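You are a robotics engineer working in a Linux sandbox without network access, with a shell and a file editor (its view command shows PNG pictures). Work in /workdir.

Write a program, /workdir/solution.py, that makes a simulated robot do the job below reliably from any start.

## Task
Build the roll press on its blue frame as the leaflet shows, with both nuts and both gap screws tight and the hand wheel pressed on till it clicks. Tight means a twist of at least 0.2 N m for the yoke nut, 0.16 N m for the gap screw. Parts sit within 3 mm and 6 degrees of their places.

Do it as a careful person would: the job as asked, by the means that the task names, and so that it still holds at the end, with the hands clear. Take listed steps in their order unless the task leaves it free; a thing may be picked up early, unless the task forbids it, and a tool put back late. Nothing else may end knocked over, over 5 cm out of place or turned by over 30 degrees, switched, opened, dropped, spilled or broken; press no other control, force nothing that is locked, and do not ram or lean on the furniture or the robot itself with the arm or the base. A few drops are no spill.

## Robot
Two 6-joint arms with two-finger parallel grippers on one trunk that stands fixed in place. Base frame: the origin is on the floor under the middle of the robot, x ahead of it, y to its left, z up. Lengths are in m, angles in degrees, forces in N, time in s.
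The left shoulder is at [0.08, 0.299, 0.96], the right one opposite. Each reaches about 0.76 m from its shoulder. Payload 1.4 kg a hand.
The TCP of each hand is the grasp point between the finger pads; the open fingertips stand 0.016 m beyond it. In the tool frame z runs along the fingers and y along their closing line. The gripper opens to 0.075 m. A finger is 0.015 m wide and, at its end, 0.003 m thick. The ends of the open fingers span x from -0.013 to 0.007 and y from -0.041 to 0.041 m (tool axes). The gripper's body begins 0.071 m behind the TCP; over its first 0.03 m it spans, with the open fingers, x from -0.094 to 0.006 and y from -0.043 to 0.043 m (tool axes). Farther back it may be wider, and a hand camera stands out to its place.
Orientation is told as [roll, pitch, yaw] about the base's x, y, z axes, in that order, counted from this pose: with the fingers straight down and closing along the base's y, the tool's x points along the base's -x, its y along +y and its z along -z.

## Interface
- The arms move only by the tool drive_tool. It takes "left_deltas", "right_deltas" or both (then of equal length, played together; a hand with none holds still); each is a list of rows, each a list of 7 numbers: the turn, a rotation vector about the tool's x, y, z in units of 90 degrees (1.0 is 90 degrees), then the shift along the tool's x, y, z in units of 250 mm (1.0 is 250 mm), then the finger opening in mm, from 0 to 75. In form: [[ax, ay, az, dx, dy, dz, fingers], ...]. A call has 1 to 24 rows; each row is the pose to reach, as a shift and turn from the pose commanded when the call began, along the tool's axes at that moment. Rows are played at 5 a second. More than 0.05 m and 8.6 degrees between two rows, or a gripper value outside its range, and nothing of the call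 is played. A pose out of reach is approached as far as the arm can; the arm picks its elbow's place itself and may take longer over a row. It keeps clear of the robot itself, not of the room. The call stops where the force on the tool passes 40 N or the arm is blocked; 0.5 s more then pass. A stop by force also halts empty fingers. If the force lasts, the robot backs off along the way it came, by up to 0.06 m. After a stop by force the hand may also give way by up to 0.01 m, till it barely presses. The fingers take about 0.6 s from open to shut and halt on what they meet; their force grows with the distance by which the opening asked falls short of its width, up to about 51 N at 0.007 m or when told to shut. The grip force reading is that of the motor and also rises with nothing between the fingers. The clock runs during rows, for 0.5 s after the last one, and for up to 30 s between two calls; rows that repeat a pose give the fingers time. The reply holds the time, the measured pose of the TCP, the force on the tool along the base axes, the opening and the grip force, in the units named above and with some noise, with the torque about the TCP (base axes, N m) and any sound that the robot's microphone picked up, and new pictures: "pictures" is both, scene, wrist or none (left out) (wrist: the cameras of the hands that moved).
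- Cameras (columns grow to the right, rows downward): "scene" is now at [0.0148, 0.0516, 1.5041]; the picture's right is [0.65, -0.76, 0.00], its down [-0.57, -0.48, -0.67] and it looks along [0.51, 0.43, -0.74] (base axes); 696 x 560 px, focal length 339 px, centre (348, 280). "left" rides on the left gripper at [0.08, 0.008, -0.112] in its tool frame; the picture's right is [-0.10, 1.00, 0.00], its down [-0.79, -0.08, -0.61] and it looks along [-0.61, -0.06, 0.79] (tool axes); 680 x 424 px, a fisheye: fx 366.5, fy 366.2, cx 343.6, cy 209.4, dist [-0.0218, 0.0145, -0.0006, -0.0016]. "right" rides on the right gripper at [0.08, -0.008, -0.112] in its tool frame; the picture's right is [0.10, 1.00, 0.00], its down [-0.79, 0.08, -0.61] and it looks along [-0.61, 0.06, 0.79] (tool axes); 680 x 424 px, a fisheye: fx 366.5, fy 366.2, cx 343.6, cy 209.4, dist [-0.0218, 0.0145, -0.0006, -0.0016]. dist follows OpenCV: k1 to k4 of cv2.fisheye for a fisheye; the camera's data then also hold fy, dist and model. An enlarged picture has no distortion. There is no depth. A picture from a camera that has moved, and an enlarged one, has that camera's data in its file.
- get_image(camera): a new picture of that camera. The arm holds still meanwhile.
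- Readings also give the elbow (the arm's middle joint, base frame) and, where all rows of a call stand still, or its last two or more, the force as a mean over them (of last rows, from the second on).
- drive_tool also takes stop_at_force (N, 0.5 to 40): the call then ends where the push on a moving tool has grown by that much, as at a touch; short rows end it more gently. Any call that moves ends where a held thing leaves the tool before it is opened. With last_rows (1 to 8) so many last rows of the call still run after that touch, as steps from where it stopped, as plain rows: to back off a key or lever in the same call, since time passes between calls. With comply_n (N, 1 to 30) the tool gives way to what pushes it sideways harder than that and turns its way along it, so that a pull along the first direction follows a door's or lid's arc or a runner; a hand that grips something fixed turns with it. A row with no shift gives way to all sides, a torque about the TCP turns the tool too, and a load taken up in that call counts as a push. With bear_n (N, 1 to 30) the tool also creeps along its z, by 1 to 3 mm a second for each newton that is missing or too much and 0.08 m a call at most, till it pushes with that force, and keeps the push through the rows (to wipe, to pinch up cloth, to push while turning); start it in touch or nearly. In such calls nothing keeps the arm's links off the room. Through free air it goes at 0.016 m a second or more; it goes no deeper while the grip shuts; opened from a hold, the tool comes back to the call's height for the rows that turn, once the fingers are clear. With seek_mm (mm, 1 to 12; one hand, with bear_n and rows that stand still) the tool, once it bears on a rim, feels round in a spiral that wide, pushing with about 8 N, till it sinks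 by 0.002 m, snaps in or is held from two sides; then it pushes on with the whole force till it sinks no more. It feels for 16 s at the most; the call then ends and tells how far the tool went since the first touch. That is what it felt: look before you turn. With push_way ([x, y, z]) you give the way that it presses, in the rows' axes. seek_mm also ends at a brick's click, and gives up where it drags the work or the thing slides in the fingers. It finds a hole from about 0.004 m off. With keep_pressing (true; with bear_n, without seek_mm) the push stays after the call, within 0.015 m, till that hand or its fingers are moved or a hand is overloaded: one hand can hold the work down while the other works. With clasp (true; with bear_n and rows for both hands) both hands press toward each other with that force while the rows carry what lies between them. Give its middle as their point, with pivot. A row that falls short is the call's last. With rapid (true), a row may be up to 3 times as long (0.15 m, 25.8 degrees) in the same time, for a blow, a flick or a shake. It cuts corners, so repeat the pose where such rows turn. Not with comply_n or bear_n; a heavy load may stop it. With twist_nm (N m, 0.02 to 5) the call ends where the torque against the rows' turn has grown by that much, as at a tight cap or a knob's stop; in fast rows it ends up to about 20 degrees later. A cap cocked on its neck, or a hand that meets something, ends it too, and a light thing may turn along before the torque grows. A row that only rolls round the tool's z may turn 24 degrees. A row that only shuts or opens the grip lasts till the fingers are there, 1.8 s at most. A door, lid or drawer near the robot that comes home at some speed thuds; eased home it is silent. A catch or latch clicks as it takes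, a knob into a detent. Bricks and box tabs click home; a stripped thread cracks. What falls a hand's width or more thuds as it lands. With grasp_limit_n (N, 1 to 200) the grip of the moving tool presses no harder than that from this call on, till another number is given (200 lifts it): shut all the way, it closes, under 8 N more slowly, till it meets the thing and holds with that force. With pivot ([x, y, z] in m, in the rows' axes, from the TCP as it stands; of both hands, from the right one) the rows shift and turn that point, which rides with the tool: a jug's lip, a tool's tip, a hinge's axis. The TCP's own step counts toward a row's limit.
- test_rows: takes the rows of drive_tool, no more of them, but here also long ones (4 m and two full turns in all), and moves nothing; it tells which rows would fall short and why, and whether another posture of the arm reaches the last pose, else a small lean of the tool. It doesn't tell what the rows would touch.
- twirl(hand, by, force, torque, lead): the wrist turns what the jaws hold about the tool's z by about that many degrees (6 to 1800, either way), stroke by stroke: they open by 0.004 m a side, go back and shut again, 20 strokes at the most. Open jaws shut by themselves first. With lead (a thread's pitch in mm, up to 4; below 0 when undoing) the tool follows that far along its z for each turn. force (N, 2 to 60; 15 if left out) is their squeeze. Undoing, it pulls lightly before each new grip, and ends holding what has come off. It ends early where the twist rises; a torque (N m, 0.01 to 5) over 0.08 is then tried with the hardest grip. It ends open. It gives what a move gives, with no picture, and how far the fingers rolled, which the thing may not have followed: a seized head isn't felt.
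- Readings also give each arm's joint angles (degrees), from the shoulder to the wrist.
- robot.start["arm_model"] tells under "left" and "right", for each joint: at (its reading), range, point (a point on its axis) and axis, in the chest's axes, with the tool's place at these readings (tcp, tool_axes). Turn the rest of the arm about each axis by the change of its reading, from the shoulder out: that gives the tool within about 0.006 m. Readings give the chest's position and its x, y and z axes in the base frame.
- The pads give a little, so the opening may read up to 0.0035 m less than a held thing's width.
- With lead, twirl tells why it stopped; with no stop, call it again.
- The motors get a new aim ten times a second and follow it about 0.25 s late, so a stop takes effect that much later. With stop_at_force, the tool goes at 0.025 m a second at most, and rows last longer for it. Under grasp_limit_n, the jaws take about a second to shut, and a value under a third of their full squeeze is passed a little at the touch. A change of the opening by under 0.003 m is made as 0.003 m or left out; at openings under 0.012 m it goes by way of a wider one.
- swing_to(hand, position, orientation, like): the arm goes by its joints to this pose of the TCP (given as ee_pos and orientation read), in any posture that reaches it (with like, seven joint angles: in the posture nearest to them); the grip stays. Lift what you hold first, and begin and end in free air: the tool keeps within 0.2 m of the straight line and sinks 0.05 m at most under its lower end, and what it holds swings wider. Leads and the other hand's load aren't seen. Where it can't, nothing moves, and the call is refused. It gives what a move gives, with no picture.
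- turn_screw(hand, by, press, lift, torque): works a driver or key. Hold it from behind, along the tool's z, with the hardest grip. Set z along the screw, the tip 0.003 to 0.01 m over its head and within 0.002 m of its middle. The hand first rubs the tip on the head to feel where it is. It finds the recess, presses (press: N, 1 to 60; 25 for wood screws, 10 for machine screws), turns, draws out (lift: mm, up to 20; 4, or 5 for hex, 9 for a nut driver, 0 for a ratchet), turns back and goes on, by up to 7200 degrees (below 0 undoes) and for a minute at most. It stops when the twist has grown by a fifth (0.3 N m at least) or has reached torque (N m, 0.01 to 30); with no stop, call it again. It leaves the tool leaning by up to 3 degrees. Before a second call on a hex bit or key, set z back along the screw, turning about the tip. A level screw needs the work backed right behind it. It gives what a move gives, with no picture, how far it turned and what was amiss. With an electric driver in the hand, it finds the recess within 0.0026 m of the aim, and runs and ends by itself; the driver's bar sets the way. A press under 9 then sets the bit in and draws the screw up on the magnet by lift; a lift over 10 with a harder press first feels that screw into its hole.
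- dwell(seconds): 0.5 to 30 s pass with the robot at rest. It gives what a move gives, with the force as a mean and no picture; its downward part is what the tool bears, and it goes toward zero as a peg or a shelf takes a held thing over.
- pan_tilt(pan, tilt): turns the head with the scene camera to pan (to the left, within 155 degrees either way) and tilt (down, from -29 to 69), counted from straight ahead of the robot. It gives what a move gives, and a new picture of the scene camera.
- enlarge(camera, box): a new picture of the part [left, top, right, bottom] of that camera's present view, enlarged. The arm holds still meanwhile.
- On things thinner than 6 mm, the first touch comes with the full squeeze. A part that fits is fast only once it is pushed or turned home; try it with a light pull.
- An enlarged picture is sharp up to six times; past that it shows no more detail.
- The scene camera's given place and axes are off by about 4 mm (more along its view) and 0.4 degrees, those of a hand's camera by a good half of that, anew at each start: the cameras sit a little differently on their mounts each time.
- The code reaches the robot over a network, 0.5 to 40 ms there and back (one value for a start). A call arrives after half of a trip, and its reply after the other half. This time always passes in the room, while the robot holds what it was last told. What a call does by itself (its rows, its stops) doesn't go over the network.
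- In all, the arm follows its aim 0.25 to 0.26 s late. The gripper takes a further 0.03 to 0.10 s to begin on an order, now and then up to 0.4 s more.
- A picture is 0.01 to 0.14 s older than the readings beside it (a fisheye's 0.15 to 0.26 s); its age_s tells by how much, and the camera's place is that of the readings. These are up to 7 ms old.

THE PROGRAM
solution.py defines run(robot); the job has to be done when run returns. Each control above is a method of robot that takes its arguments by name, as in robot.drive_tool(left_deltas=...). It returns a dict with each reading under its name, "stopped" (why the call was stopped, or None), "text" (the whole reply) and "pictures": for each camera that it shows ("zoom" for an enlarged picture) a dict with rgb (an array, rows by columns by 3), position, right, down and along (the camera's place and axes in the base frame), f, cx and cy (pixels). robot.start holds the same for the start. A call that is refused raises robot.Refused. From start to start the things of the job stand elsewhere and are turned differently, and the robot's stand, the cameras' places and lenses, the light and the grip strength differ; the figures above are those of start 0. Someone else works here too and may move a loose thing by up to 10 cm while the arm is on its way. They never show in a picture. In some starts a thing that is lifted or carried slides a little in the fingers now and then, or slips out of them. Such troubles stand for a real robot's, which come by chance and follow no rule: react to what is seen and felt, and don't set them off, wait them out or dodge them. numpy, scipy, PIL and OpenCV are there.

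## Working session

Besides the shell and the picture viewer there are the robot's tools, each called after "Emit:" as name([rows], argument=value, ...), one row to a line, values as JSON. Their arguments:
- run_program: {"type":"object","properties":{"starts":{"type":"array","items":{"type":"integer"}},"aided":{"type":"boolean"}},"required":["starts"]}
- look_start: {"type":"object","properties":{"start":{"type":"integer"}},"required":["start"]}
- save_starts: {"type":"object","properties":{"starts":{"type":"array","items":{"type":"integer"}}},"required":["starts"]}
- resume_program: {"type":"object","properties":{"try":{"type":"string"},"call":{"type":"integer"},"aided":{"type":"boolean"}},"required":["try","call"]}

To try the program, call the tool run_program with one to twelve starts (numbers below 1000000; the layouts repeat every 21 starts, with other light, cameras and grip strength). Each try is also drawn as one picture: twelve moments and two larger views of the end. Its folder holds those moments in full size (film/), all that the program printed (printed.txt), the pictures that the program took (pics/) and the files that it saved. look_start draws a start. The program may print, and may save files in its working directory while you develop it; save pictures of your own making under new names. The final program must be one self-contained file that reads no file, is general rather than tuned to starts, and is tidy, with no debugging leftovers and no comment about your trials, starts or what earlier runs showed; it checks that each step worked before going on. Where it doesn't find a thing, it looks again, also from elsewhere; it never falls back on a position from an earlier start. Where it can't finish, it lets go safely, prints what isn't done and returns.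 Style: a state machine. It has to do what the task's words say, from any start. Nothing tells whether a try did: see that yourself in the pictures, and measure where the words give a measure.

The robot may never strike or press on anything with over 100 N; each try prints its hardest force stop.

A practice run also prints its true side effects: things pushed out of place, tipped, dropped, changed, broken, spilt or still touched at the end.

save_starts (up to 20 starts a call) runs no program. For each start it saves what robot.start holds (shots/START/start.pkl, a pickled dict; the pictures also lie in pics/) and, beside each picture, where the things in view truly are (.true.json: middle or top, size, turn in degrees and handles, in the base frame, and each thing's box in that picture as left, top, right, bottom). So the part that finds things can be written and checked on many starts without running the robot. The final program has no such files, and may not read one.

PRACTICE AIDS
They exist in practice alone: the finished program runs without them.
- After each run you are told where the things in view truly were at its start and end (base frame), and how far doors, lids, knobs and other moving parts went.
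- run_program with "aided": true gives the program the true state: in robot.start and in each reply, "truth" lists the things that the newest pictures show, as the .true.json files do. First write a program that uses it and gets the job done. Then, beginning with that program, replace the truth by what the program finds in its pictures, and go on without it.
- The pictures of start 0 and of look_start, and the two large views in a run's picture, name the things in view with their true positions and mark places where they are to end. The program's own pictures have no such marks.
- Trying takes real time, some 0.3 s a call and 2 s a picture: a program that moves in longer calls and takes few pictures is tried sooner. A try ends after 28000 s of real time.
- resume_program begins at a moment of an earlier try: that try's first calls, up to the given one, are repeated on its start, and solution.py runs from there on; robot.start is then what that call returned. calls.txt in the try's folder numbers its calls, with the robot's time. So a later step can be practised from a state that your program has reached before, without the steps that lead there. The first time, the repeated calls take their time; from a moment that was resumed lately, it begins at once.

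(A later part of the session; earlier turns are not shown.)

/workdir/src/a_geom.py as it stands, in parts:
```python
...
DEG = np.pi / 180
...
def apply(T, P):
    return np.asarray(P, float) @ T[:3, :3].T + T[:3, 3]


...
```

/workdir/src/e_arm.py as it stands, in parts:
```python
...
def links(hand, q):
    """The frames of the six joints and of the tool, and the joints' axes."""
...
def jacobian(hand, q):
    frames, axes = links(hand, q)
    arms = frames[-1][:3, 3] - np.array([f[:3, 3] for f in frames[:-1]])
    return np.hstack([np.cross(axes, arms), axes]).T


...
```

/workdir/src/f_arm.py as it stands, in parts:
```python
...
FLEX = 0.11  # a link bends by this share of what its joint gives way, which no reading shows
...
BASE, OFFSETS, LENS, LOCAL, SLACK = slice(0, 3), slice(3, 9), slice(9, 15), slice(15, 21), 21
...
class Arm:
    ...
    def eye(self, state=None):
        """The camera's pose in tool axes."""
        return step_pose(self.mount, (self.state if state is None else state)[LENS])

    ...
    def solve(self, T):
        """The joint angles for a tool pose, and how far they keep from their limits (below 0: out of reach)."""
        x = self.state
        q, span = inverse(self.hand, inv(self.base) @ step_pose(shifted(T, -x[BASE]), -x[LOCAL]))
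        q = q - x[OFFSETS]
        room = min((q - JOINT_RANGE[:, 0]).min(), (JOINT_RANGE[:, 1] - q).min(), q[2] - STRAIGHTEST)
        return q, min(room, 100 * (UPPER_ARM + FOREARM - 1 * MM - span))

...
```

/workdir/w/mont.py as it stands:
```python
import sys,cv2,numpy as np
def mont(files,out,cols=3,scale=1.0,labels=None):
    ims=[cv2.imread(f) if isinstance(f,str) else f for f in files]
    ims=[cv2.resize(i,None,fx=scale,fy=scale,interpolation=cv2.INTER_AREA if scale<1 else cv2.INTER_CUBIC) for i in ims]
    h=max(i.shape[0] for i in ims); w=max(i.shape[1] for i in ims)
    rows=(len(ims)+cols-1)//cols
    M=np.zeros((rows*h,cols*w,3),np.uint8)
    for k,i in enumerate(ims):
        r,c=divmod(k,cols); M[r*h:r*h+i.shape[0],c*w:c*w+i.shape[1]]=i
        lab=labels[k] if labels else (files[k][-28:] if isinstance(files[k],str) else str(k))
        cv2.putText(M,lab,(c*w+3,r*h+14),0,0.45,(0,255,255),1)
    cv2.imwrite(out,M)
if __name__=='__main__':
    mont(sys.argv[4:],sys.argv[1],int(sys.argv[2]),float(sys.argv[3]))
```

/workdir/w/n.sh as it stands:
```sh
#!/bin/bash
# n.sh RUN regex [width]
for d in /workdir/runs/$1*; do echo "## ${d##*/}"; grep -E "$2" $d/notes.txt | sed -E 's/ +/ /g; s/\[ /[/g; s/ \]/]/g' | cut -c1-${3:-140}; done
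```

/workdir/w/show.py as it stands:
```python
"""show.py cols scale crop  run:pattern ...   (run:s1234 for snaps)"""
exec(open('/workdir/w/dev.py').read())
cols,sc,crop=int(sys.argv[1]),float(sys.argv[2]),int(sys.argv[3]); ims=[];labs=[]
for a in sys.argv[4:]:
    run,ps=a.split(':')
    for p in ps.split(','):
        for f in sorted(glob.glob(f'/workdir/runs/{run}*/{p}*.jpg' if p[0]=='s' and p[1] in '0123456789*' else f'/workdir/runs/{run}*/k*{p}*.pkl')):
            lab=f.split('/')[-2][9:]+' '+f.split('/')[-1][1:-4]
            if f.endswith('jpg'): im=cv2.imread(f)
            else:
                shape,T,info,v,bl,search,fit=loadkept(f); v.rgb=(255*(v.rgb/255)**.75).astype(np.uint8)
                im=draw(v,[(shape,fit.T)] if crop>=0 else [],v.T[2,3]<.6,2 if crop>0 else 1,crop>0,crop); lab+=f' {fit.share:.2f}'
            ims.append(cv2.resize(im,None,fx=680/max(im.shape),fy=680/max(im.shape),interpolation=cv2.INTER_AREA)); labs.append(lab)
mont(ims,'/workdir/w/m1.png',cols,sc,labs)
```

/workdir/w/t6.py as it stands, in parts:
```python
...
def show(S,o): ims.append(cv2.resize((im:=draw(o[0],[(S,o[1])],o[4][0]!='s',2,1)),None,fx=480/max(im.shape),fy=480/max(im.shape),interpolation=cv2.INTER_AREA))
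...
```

View /workdir/w/m1.png

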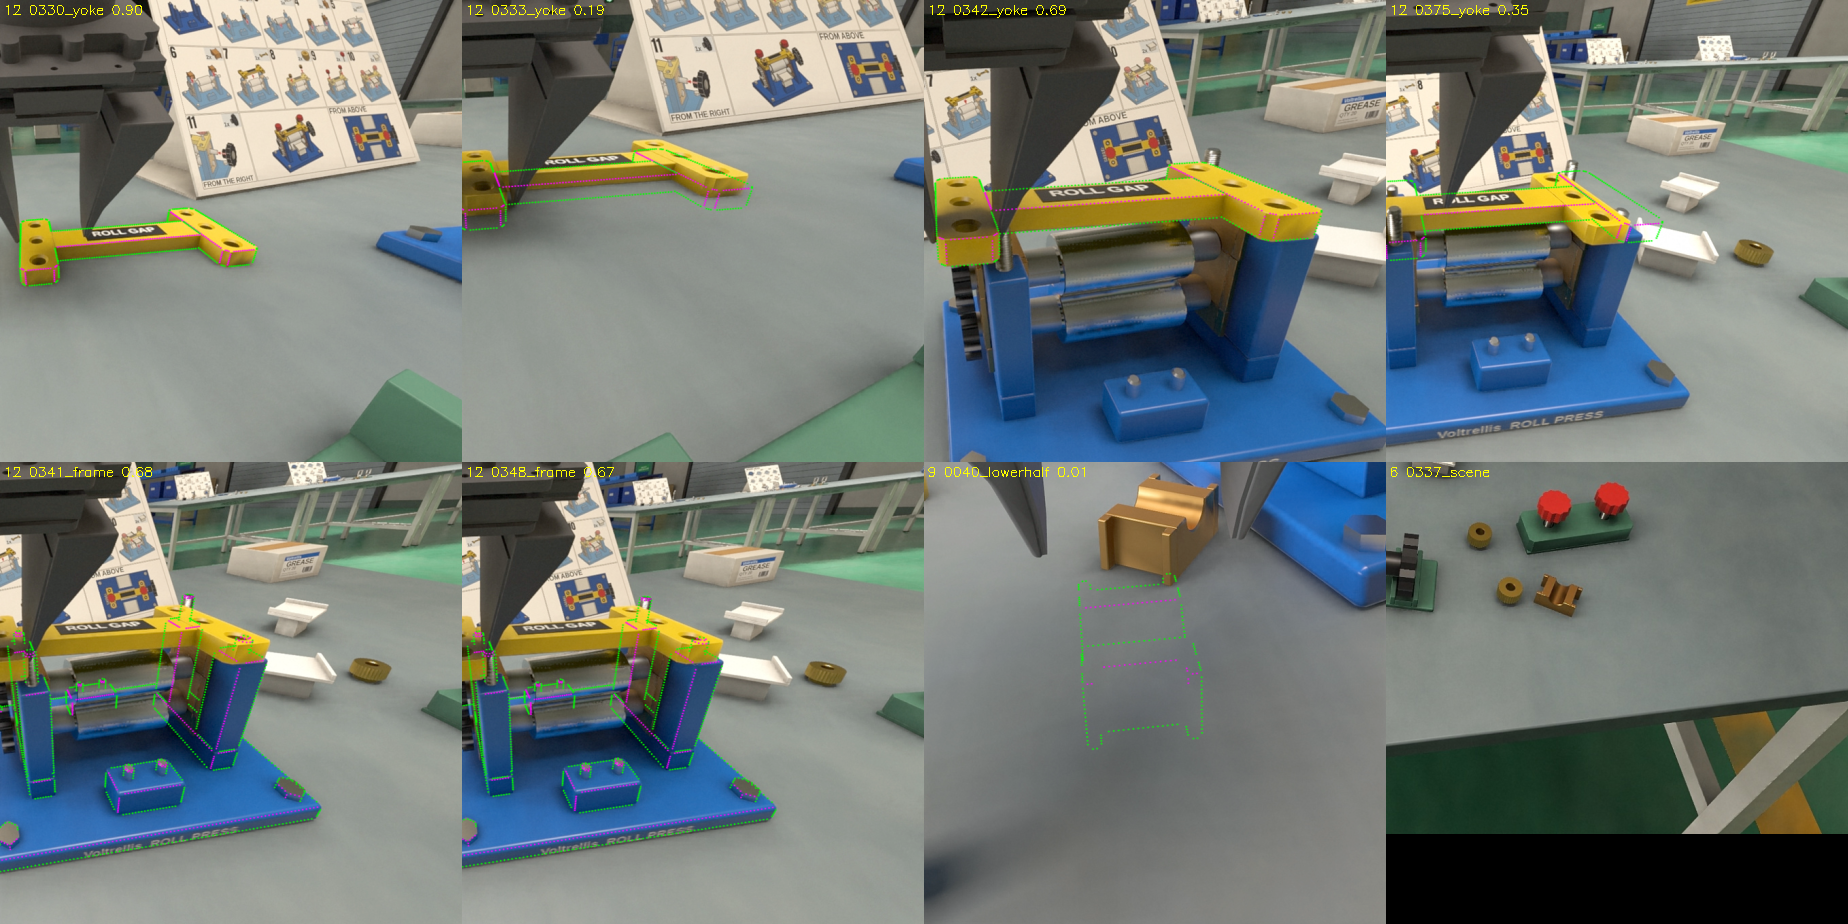

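```bash
cd /workdir && export OMP_NUM_THREADS=1
cat > w/t27.py <<'E'
exec(open('/workdir/w/dev.py').read())
M=[(1,(0,0,.13),1.47),(2,(.12,0,.054),.98),(3,(.055,0,0),.47),(4,(.03,0,0),.4),(5,(.09,0,-.005),.75)]
def tau(hand,q):
    fr,ax=links(hand,q); t=np.zeros(6)
    for i,c,m in M:
        p=apply(fr[i],c)
        for j in range(i+1): t[j]+=np.cross(p-fr[j][:3,3],[0,0,-9.81*m])@ax[j]
    return t
S=pickle.load(open(glob.glob('runs/019*/sysid.pkl')[0],'rb'))
P=[e for e in S['D'] if e.get('F') is not None]
for j in (1,2,3):
    t=np.array([-(jacobian('left',e['q']).T@np.r_[S['base'][:3,:3].T@e['wrench'][:3],S['base'][:3,:3].T@e['wrench'][3:]])[j] for e in P]); l=np.array([(e['aim']-e['q'])[j] for e in P])
    print('J',j+1,'kp',np.polyfit(l,t,1), 'res',np.std(t-np.polyval(np.polyfit(l,t,1),l)))
rows=[[] for j in range(6)]
for r in sorted(glob.glob('runs/022*')):
    for e in pickle.load(open(r+'/log.pkl','rb')):
        if e['tag']!='follow' or np.any(e['push']) or len(e['route'])<4: continue
        q=e['route'][-1]; J=jacobian(e['hand'],q+e['state'][OFFSETS]); load=J[2]*e['weight']; L=e['leads']; w=e['ways'][-1]
        aim=q+(1+FLEX)*load/np.array([80,80,80,20,10,10])+L.mean(0)+w*(L[0]-L[1])/2; g=tau(e['hand'],q+e['state'][OFFSETS])
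        for j in range(1,6):
            mv=np.diff(e['route'][-4:,j])
            if np.all(mv*w[j]>0.1*DEG) and abs(e['angles'][j]-q[j])<3.5*DEG: rows[j].append((r[-2:]+e['hand'][0],w[j],load[j],-g[j],(aim-e['q'])[j]/DEG))
for j in range(1,6):
    R=rows[j]; ids=sorted({r[0] for r in R}); w,l,g,y=np.array([r[1:] for r in R]).T
    I=np.array([[r[0]==i for i in ids] for r in R],float)
    A=np.c_[l,g-g.mean(),w*(np.abs(l+g)-np.abs(l+g).mean()),I,I*w[:,None]]; wt=np.ones(len(y))
    for _ in range(6):
        x=np.linalg.solve(A.T@(A*wt[:,None])+1e-3*np.eye(A.shape[1]),A.T@(wt*y)); res=y-A@x; wt=1/(1+(res/.3)**2)
    print('J',j+1,len(R),'kp',round(57.3/x[0],1),'grav',round(x[1],3),'fric/Nm',round(x[2],3),'mean|t|',np.abs(l+g).mean().round(2),'maxload',np.abs(l).max().round(2),'bias',x[3:3+len(ids)],'band',x[3+len(ids):],'mad',np.median(np.abs(res)).round(2))
E
python3 w/t27.py
```

```text
J 2 kp [83.73 -1.  ] res 0.7252939619632361
J 3 kp [65.67  0.8 ] res 0.47035188659465466
J 4 kp [13.01  0.11] res 0.24640640462711594
J 2 152 kp 71.2 grav 0.02 fric/Nm 0.117 mean|t| 11.13 maxload 3.84 bias [-0.27 -0.35 -0.17 -0.24 -0.32  0.02 -0.27 -0.33] band [1.57 1.69 1.6  1.63 1.67 1.54 1.51 1.85] mad 0.17
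J 3 172 kp 70.1 grav -0.076 fric/Nm 0.155 mean|t| 5.83 maxload 2.36 bias [-0.03 -0.01 -0.08 -0.15 -0.   -0.41 -0.14  0.33] band [1.13 0.97 1.   1.02 1.01 0.9  1.09 0.59] mad 0.21
J 4 179 kp 9.9 grav 0.047 fric/Nm 0.334 mean|t| 0.77 maxload 0.72 bias [-0.1  -0.14 -0.13  0.03 -0.1  -0.13  0.04 -0.11] band [1.13 1.04 1.2  0.99 1.13 0.99 1.3  0.63] mad 0.19
J 5 62 kp 13.0 grav 0.345 fric/Nm 0.611 mean|t| 0.11 maxload 0.09 bias [-0.09  0.02  0.03  0.04 -0.03 -0.07 -0.05 -0.03] band [0.94 0.94 0.87 0.92 0.89 0.97 0.85 0.91] mad 0.06
J 6 56 kp 23.8 grav 0.507 fric/Nm -3.569 mean|t| 0.0 maxload 0.07 bias [-0.01  0.1   0.11  0.16  0.07  0.04 -0.06  0.08] band [1.08 0.83 1.03 0.94 0.92 0.89 1.11 1.17] mad 0.1
```

```bash
cd /workdir; wc -l src/*.py; ls w | head -100
```

```text
   80 src/a_geom.py
  178 src/b_shape.py
  163 src/c_models.py
  245 src/d_vision.py
   82 src/e_arm.py
  230 src/f_arm.py
  187 src/g_find.py
  245 src/h_plan.py
  329 src/j_job.py
 1739 total
ba.py
build.py
dev.py
devlib.py
fl.py
frame_d.pkl
frames.pkl
k0.py
kin.py
leaf.png
leaf_full.png
lib0.py
m1.png
m2.png
mont.py
mr.py
n.sh
o1.txt
o2.txt
obs9.pkl
p1.py
p2.py
p3.py
pm.py
prof
show.py
snaps.py
stitch.py
t1.py
t10.py
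t11.py
t12.py
t2.py
t20.py
t21.py
t22.py
t23.py
t24.py
t25.py
t26.py
t27.py
t3.py
t4.py
t5.py
t6.py
t7.py
t8.py
t9.py
truth.pkl
x12.py
x13.py
x20.py
x21.py
x22.py
x23.py
xlib.py
```

```bash
cd /workdir; cat src/a_geom.py src/b_shape.py src/c_models.py
```

```text
from functools import lru_cache

import cv2
import numpy as np
from scipy.spatial.transform import Rotation

MM = 0.001
DEG = np.pi / 180
EX, EY, EZ = np.eye(3)


# ---------------------------------------------------------------- poses

def unit(v):
    v = np.asarray(v, float)
    return v / np.maximum(np.linalg.norm(v, axis=-1, keepdims=True), 1e-12)


def norm(v):
    return float(np.linalg.norm(v))


def rot(v):
    return cv2.Rodrigues(np.array(v, float))[0]


def rotvec(R):
    return Rotation.from_matrix(R).as_rotvec()


def pose(p=(0, 0, 0), R=None):
    T = np.eye(4)
    T[:3, 3] = p
    if R is not None:
        T[:3, :3] = R
    return T


def inv(T):
    return pose(-T[:3, :3].T @ T[:3, 3], T[:3, :3].T)


def apply(T, P):
    return np.asarray(P, float) @ T[:3, :3].T + T[:3, 3]


def step_pose(T, d):
    """T moved by the shift d[:3] and the turn d[3:], both in its own axes."""
    return T @ pose(d[:3], rot(d[3:]))


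def pose_step(A, B):
    """The step that takes A to B."""
    D = inv(A) @ B
    return np.r_[D[:3, 3], rotvec(D[:3, :3])]


def blend(A, B, s):
    return step_pose(A, s * pose_step(A, B))


def shifted(T, v):
    return pose(v) @ T


def turned(T, point, turn):
    """T turned by the rotation vector `turn` about a line through `point`."""
    return pose(point, rot(turn)) @ pose(-np.asarray(point)) @ T


def heading(T):
    return float(np.arctan2(T[1, 0] - T[0, 1], T[0, 0] + T[1, 1]))


def wrap(a, period=2 * np.pi):
    return (a + period / 2) % period - period / 2


def skew(v):
    return np.array([[0, -v[2], v[1]], [v[2], 0, -v[0]], [-v[1], v[0], 0.0]])
# ---------------------------------------------------------------- shapes

COLOURS = ["blue", "bronze", "yellow", "red", "white", "black", "green", "steel"]
FREE = -1  # owner of an edge that is kept although it lies on a solid: the rim of a hole


class Shape:
    """A union of convex solids, given in mm, with sample points on their edges."""

    def __init__(self, spacing):
        self.spacing = spacing
        self.solids = []
        self.rows = []
        self.corners = []
        self.wires = []

    def _count(self, length):
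        return max(1, int(length / self.spacing + 0.513))

    def _sample(self, P, T, n1, n2, radius, colour, tube=0, owner=None):
        """Edge points between two faces, or (tube) points on the axis of a cylinder, for one of its sides."""
        n = len(P)
        full = [np.broadcast_to(np.asarray(a, float), (n, 3)) for a in (P, T, n1, n2)]
        tail = [radius, COLOURS.index(colour), tube, len(self.solids) if owner is None else owner]
        self.rows.append(np.hstack(full + [np.broadcast_to(tail, (n, 4))]))

    def edge(self, a, b, n1, n2, radius, colour, owner=None):
        a, b = np.asarray(a, float), np.asarray(b, float)
        length = norm(b - a)
        along = (b - a) / length
        trim = min(0.2 * length, 0.5 + radius)
        n = self._count(length)
        s = trim + (length - 2 * trim) * (np.arange(n) + 0.5) / n
        inward = radius * (n1 + n2) / (1 + n1 @ n2)
        self._sample(a + s[:, None] * along - inward, along, n1, n2, radius, colour, 0, owner)

    def hull(self, low, high, colour, radius=0.0, edges=True):
        """The convex solid between two polygons whose corners correspond."""
        low, high = np.asarray(low, float), np.asarray(high, float)
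        middle = (low.mean(0) + high.mean(0)) / 2
        n = len(low)

        def face(a, b, c):
            normal = unit(np.cross(b - a, c - a))
            return normal if normal @ (a - middle) > 0 else -normal

        caps = [face(*low[:3]), face(*high[:3])]
        sides = [face(low[i], low[(i + 1) % n], high[i]) for i in range(n)]
        for i in range(n if edges else 0):
            j = (i + 1) % n
            self.edge(low[i], low[j], caps[0], sides[i], radius, colour)
            self.edge(high[i], high[j], caps[1], sides[i], radius, colour)
            self.edge(low[i], high[i], sides[i - 1], sides[i], radius, colour)
        normals = np.array(caps + sides)
        corners = np.vstack([low, high])
        self.solids.append((normals, (corners @ normals.T).max(0)))
        self.corners.append(corners)
        self.wires += [*zip(low, high), *zip(corners, np.vstack([np.roll(low, 1, 0), np.roll(high, 1, 0)]))]

    def prism(self, outline, z0, z1, colour, radius=0.0, edges=True, axes=(0, 1, 2)):
        ends = []
        for z in (z0, z1):
            P = np.zeros((len(outline), 3))
            P[:, list(axes)] = np.c_[outline, np.full(len(outline), z)]
            ends.append(P)
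        self.hull(*ends, colour, radius, edges)

    def box(self, x, y, z, colour, radius=0.0, edges=True):
        outline = [(x[0], y[0]), (x[1], y[0]), (x[1], y[1]), (x[0], y[1])]
        self.prism(outline, min(z), max(z), colour, radius, edges)

    def ring(self, centre, axis, r, cap, side, colour, arc=(0, 360), owner=None):
        """A circular edge between faces whose normals are given as (outward, axial)."""
        axis = np.asarray(axis, float)
        u = np.roll(np.abs(axis), 1)
        v = np.cross(np.abs(axis), u)
        n = max(6, self._count(1.3 * r * (arc[1] - arc[0]) * DEG))
        a = (arc[0] + (arc[1] - arc[0]) * (np.arange(n) + 0.5) / n)[:, None] * DEG
        out = np.cos(a) * u + np.sin(a) * v
        normals = [unit(k[0] * out + k[1] * axis) for k in (cap, side)]
        self._sample(centre + r * out, np.cross(axis, out), *normals, 0.0, colour, 0, owner)

    def rod(self, base, axis, length, r, colour, chamfer=(0, 0), edges=True):
        """A cylinder from `base` along one of the axes, with chamfered ends."""
        base, axis = np.asarray(base, float), np.asarray(axis, float)
        if edges:
            for at, c, sign in ((0, chamfer[0], -1), (length, chamfer[1], 1)):
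                self.ring(base + at * axis, axis, r - c, (0, sign), (1, sign * (c > 0)), colour)
                if c > 0:
                    self.ring(base + (at - sign * c) * axis, axis, r, (1, sign), (1, 0), colour)
            n = self._count(length)
            s = chamfer[0] + (length - sum(chamfer)) * (np.arange(n) + 0.5) / n
            for side in (-1, 1):
                self._sample(base + s[:, None] * axis, axis, axis, axis, r, colour, side)
        u = np.roll(np.abs(axis), 1)
        a = np.arange(12)[:, None] * 30 * DEG
        rim = (r - 0.3 * max(chamfer)) * (np.cos(a) * u + np.sin(a) * np.cross(axis, u))
        self.hull(base + rim, base + length * axis + rim, colour, edges=False)

    def star(self, base, axis, length, r, notch, lobes, colour):
        """A disc with a zigzag rim."""
        base, axis = np.asarray(base, float), np.asarray(axis, float)
        u = np.roll(np.abs(axis), 1)
        k = np.arange(2 * lobes)[:, None]
        rim = (r - notch * (k % 2)) * (np.cos(k * np.pi / lobes) * u + np.sin(k * np.pi / lobes) * np.cross(axis, u))
        sides = unit(np.cross(np.roll(rim, -1, 0) - rim, axis))
        for i, (a, b) in enumerate(zip(base + rim, base + np.roll(rim, -1, 0))):
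            self.edge(a, b, -axis, sides[i], 0, colour, FREE)
            self.edge(a + length * axis, b + length * axis, axis, sides[i], 0, colour, FREE)
            if i % 2 == 0:
                self.edge(a, a + length * axis, sides[i - 1], sides[i], 0, colour, FREE)
        core = rim[::2] * (1 - 0.8 * notch / r)
        self.hull(base + core, base + length * axis + core, colour, edges=False)

    def done(self):
        """Convert to metres and drop the samples that lie on or in another solid."""
        self.normals = np.vstack([n for n, _ in self.solids])
        self.offsets = np.concatenate([d for _, d in self.solids]) * MM
        self.first = np.cumsum([0] + [len(d) for _, d in self.solids[:-1]])
        self.corners = [c * MM for c in self.corners]
        self.cloud = np.vstack(self.corners)
        self.skin = np.vstack([np.linspace(a, b, 2 + int(norm(b - a) / 4)) for a, b in self.wires]) * MM
        self.low, self.high = self.cloud.min(0), self.cloud.max(0)
        self.middle = (self.low + self.high) / 2
        self.size = np.linalg.norm(self.cloud - self.middle, axis=1).max()
        rows = np.vstack(self.rows) if self.rows else np.zeros((0, 16))
        rows[:, :3] *= MM
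        rows[:, 12] *= MM
        depth = self.depths(rows[:, :3] + rows[:, 12:13] * unit(rows[:, 6:9] + rows[:, 9:12]) * (rows[:, 14:15] == 0))
        own = rows[:, 15].astype(int)[:, None] == np.arange(len(self.solids))
        rows = rows[(np.where(own, 1, depth).min(1) > 0.11 * MM) | (rows[:, 14] != 0) | (rows[:, 15] == FREE)]
        self.P, self.T, self.n1, self.n2 = (rows[:, i:i + 3] for i in (0, 3, 6, 9))
        self.radius, self.colour, self.tube = rows[:, 12], rows[:, 13].astype(int), rows[:, 14]
        return self

    def depths(self, P):
        """For each point and solid: about how far outside the point lies (below 0: inside)."""
        if len(P) == 0:
            return np.zeros((0, len(self.solids)))
        return np.maximum.reduceat(P @ self.normals.T - self.offsets, self.first, axis=1)

    def distance(self, P, cap):
        """About how far the nearest of the points lies outside, up to `cap`."""
        near = ((P > self.low - cap) & (P < self.high + cap)).all(1)
        return self.depths(P[near]).min(initial=cap)

    def crossings(self, eye, P, grow):
        """Where the rays from `eye` (0) through the points (1) enter each solid; inf if they miss."""
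        slope = (P - eye) @ self.normals.T
        room = self.offsets + grow - self.normals @ eye
        t = room / np.where(np.abs(slope) < 1e-12, 1e-12, slope)
        enter = np.maximum.reduceat(np.where(slope < 0, t, 0), self.first, axis=1)
        leave = np.minimum.reduceat(np.where(slope < 0, np.inf, t), self.first, axis=1)
        return np.where(enter < leave, enter, np.inf)

    def hides(self, eye, P, grow):
        return self.crossings(eye, P, grow).min(1) < 1

    def outline(self, eye):
        """The edge points seen from `eye`: place, tangent, outward normal, colour, and whether on a contour."""
        view = unit(eye - self.P)
        f1, f2 = (self.n1 * view).sum(1), (self.n2 * view).sum(1)
        tube = self.tube != 0
        contour = tube | ((f1 > 0) != (f2 > 0))
        crease = ~tube & (f1 > 0.12) & (f2 > 0.12)
        side = unit(np.cross(self.T, view))
        sign = np.where(tube, self.tube, np.sign((side * (self.n1 + self.n2)).sum(1)))
        side *= sign[:, None]
        toward = eye - self.P
        toward -= self.T * (toward * self.T).sum(1)[:, None]
        lean = np.clip(self.radius / np.maximum(np.linalg.norm(toward, axis=1), 1e-6), 0, 1)[:, None]
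        out = np.where(contour[:, None], side * np.sqrt(1 - lean ** 2) + unit(toward) * lean, unit(self.n1 + self.n2))
        P = self.P + self.radius[:, None] * out
        index = np.flatnonzero(contour | crease)
        probe = P[index] + 0.45 * MM * out[index] + 0.3 * MM * view[index]
        probe += (0.45 * self.radius[index] * ~tube[index])[:, None] * out[index]
        index = index[~self.hides(eye, probe, -0.1 * MM)]
        return P[index], self.T[index], side[index], self.colour[index], contour[index], index
# ---------------------------------------------------------------- the press and its parts
# Frame axes: x from its front to its back, y toward the gears, z up from the bench. Sizes in mm.

STAND_Y, STUD_X, BLOCK_X = 66.0, 25.6, 46.0
SILL_TOP, POST_TOP, STUD_TOP, PIN_TOP, BLOCK_TOP, PEG_TOP = 31.1, 105.5, 127.4, 116.5, 35.3, 44.9
HALF_HIGH, DOUBLE_HIGH, YOKE_HIGH, NUT_HIGH, SCREW_HIGH, KNOB_FOOT = 18.0, 34.3, 12.0, 18.0, 53.0, 39.3
SHAFT_END, HUB_END = 102.0, 32.8


def mirrored(a, b):
    return [(a, b), (-b, -a)]


def polygon(n, r, centre=(0, 0)):
    a = np.arange(n) * 2 * np.pi / n
    return np.c_[np.cos(a), np.sin(a)] * r + centre


def frame_shape():
    s = Shape(2.5)
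    s.box((-69.2, 69.2), (-104.7, 104.7), (0, 12.9), "blue", 1.9)
    for y in mirrored(57, 75):
        s.box((-36, 36), y, (12.9, SILL_TOP), "blue", 1.8)
        for x in mirrored(15.3, 36):
            s.box(x, y, (SILL_TOP, POST_TOP), "blue", 2.6)
    for x in mirrored(35.8, 56.2):
        s.box(x, (-22, 22), (12.9, BLOCK_TOP), "blue", 2.9)
    for i in (-1, 1):
        for j in (-1, 1):
            top, r, chamfer = (PIN_TOP, 3.85, 1.6) if i == j else (STUD_TOP, 3.78, 1.05)
            s.rod((i * STUD_X, j * STAND_Y, POST_TOP), EZ, top - POST_TOP, r, "steel", (0, chamfer))
            s.rod((i * BLOCK_X, j * 11, BLOCK_TOP), EZ, PEG_TOP - BLOCK_TOP, 2.9, "steel", (0, 0.6))
            s.prism(polygon(6, 7, (i * 58, j * 93)), 12.9, 18.8, "steel")
    return s.done()


def bearing_shape(high, groove_up, groove_down):
    s = Shape(1.2)
    a, w, g = 14.95, 12.5, 7.4
    s.box((-g, g), (-w, w), (g * groove_down, high - g * groove_up), "bronze", edges=False)
    for x in mirrored(g, a):
        s.box(x, (-w, w), (0, high), "bronze", edges=False)
    for z, up, grooved, arc in ((high, 1, groove_up, (100, 260)), (0, -1, groove_down, (-80, 80))):
        for i in (-1, 1):
            s.edge((i * a, -9, z), (i * a, 9, z), up * EZ, i * EX, 0.2, "bronze", FREE)
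            for x in mirrored(8, 14.5) if grooved else [(-14.5, 14.5)]:
                s.edge((x[0], i * w, z), (x[1], i * w, z), up * EZ, i * EY, 0.6, "bronze", FREE)
            if grooved:
                s.edge((i * g, -12, z), (i * g, 12, z), up * EZ, -i * EX, 0, "bronze", FREE)
                s.ring(np.array([0, i * w, z]), EY, g + 0.2, (0, i), (-1, 0), "bronze", arc, FREE)
    for x in mirrored(a, 19.7):
        for y in mirrored(9.55, w):
            s.box(x, y, (0.1, high - 0.1), "bronze", 0.25)
    return s.done()


def roll_shape(long_end):
    s = Shape(1.6)
    s.rod((0, -35, 0), EY, 70, 16.4, "steel")
    for i in (-1, 1):
        s.rod((0, i * 35, 0), i * EY, 17.7, 9, "steel")
        s.rod((0, i * 52.7, 0), i * EY, 28.3, 6.8, "steel")
    s.rod((0, 81, 0), EY, 9, 17.9, "black")
    if long_end:
        s.rod((0, -81, 0), -EY, SHAFT_END - 81, 6, "steel", (0, 1))
    return s.done()


def shaft_shape():
    s = Shape(1.0)
    s.rod((0, -86, 0), -EY, SHAFT_END - 86, 6, "steel", (0, 1))
    return s.done()


def yoke_shape():
    s = Shape(1.8)
    x, c = 35.9, 3.2
    for a, b in mirrored(54, 78):
        outline = [(-x, a + c), (c - x, a), (x - c, a), (x, a + c), (x, b - c), (x - c, b), (c - x, b), (-x, b - c)]
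        s.prism(outline, 0, YOKE_HIGH, "yellow", 0.8)
        for hole in (-STUD_X, 0, STUD_X):
            s.ring(np.array([hole, (a + b) / 2, YOKE_HIGH - 1.5]), EZ, 4.6, (0, 1), (-1, 0), "yellow", owner=FREE)
    s.box((-12.1, 12.1), (-54, 54), (0, YOKE_HIGH), "yellow", 0.8)
    return s.done()


def nut_shape():
    s = Shape(1.0)
    s.rod((0, 0, 0), EZ, 6.5, 7.3, "bronze")
    s.rod((0, 0, 6.5), EZ, NUT_HIGH - 6.5, 11.6, "bronze")
    s.ring(np.array([0, 0, NUT_HIGH]), EZ, 4.5, (0, 1), (-1, 0), "bronze", owner=FREE)
    return s.done()


def screw_shape():
    s = Shape(1.2)
    s.rod((0, 0, 0), EZ, KNOB_FOOT, 3.9, "steel", (0.8, 0))
    s.star((0, 0, KNOB_FOOT), EZ, SCREW_HIGH - KNOB_FOOT, 15.6, 1.65, 12, "red")
    return s.done()


def table_shape():
    s = Shape(1.5)
    s.box((-10, 10), (-20, 20), (0, 27.8), "white", 0.1)
    s.box((-20.9, 20.9), (-27, 27), (27.8, 30.8), "white", 0.2)
    for y in mirrored(24, 27):
        s.box((-20.9, 20.9), y, (30.8, 36.8), "white", 0.2)
    return s.done()


def wheel_shape():
    s = Shape(1.5)
    s.star((0, 0, 0), EY, 14, 31.2, 3, 14, "black")
    s.rod((0, 14, 0), EY, HUB_END - 14, 12, "black")
    s.rod((0, 0, 0), -EY, 1.6, 10, "steel")
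    return s.done()


def block_shape(*boxes):
    s = Shape(3.0)
    for box in boxes:
        s.box(*box, "green", edges=False)
    return s.done()


FRAME, SHAFT = frame_shape(), shaft_shape()
SHAPES = {"lower half": bearing_shape(HALF_HIGH, True, False), "upper half": bearing_shape(HALF_HIGH, False, True),
          "double": bearing_shape(DOUBLE_HIGH, True, True), "lower roll": roll_shape(False),
          "upper roll": roll_shape(True), "yoke": yoke_shape(), "nut": nut_shape(), "screw": screw_shape(),
          "table": table_shape(), "wheel": wheel_shape()}
# The green stands, about the spot on the bench under the part that they hold.
RACK = block_shape(((-36, 36), (-55, 55), (0, 5)), *[((-36, 36), y, (5, 23)) for y in mirrored(38, 50)],
                   *[(x, y, (23, 35)) for x in mirrored(10, 36) for y in mirrored(38, 50)])
STANDS = {"lower roll": RACK, "upper roll": RACK, "screw": block_shape(((-19, 19), (-19, 19), (0, 26))),
          "wheel": block_shape(((-28, 28), (-20, 34), (0, 4)), ((-27, 27), (-7, 21), (4, 18)))}
LEAFLET = block_shape(((160, 320), (-200, 290), (0, 280)))  # the room that it may take up behind the frame
CHEST = block_shape(((-175, 175), (-435, 435), (840, 905)))  # in the robot's base frame

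# Cross sections of a finger in tool axes: z, x from and to, inner and outer face beyond the half opening.
FINGER = [(16, -5, 7, 0, 3), (0, -20, 7, 0.4, 7), (-20, -39, 8, 1.2, 18), (-38, -58, 9, 2, 31), (-53, -95, 9, 3, 31)]


def hand_shape(hand, opening, with_camera=True):
    """The gripper in tool axes, for an opening in m."""
    return gripper_shape(hand, round(opening / MM) / 2, with_camera)


@lru_cache(maxsize=None)
def gripper_shape(hand, h, with_camera):
    s = Shape(3.0)
    for i in (-1, 1):
        cuts = [[(x, i * (h + y), z) for x, y in ((x0, y0), (x1, y0), (x1, y1), (x0, y1))] for z, x0, x1, y0, y1 in FINGER]
        for a, b in zip(cuts, cuts[1:]):
            s.hull(a, b, "black", edges=False)
        s.box((-95, 9), (i * (h + 3), i * (h + 31)), (-62, -53), "black", edges=False)
    s.box((-95, 9), (-46, 46), (-88, -62), "black", edges=False)
    s.box((-93, -15), (-29, 29), (-150, -88), "black", edges=False)
    s.box((-82, -6), (-38, 38), (-215, -150), "black", edges=False)
    if with_camera:
        y = 7.5 * SIDE[hand]
        s.box((-15, 75), (y - 5, y + 5), (-129, -119), "black", edges=False)
        s.prism(polygon(4, 16, (83, -124)), y - 12, y + 12, "black", edges=False, axes=(0, 2, 1))
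    return s.done()
```

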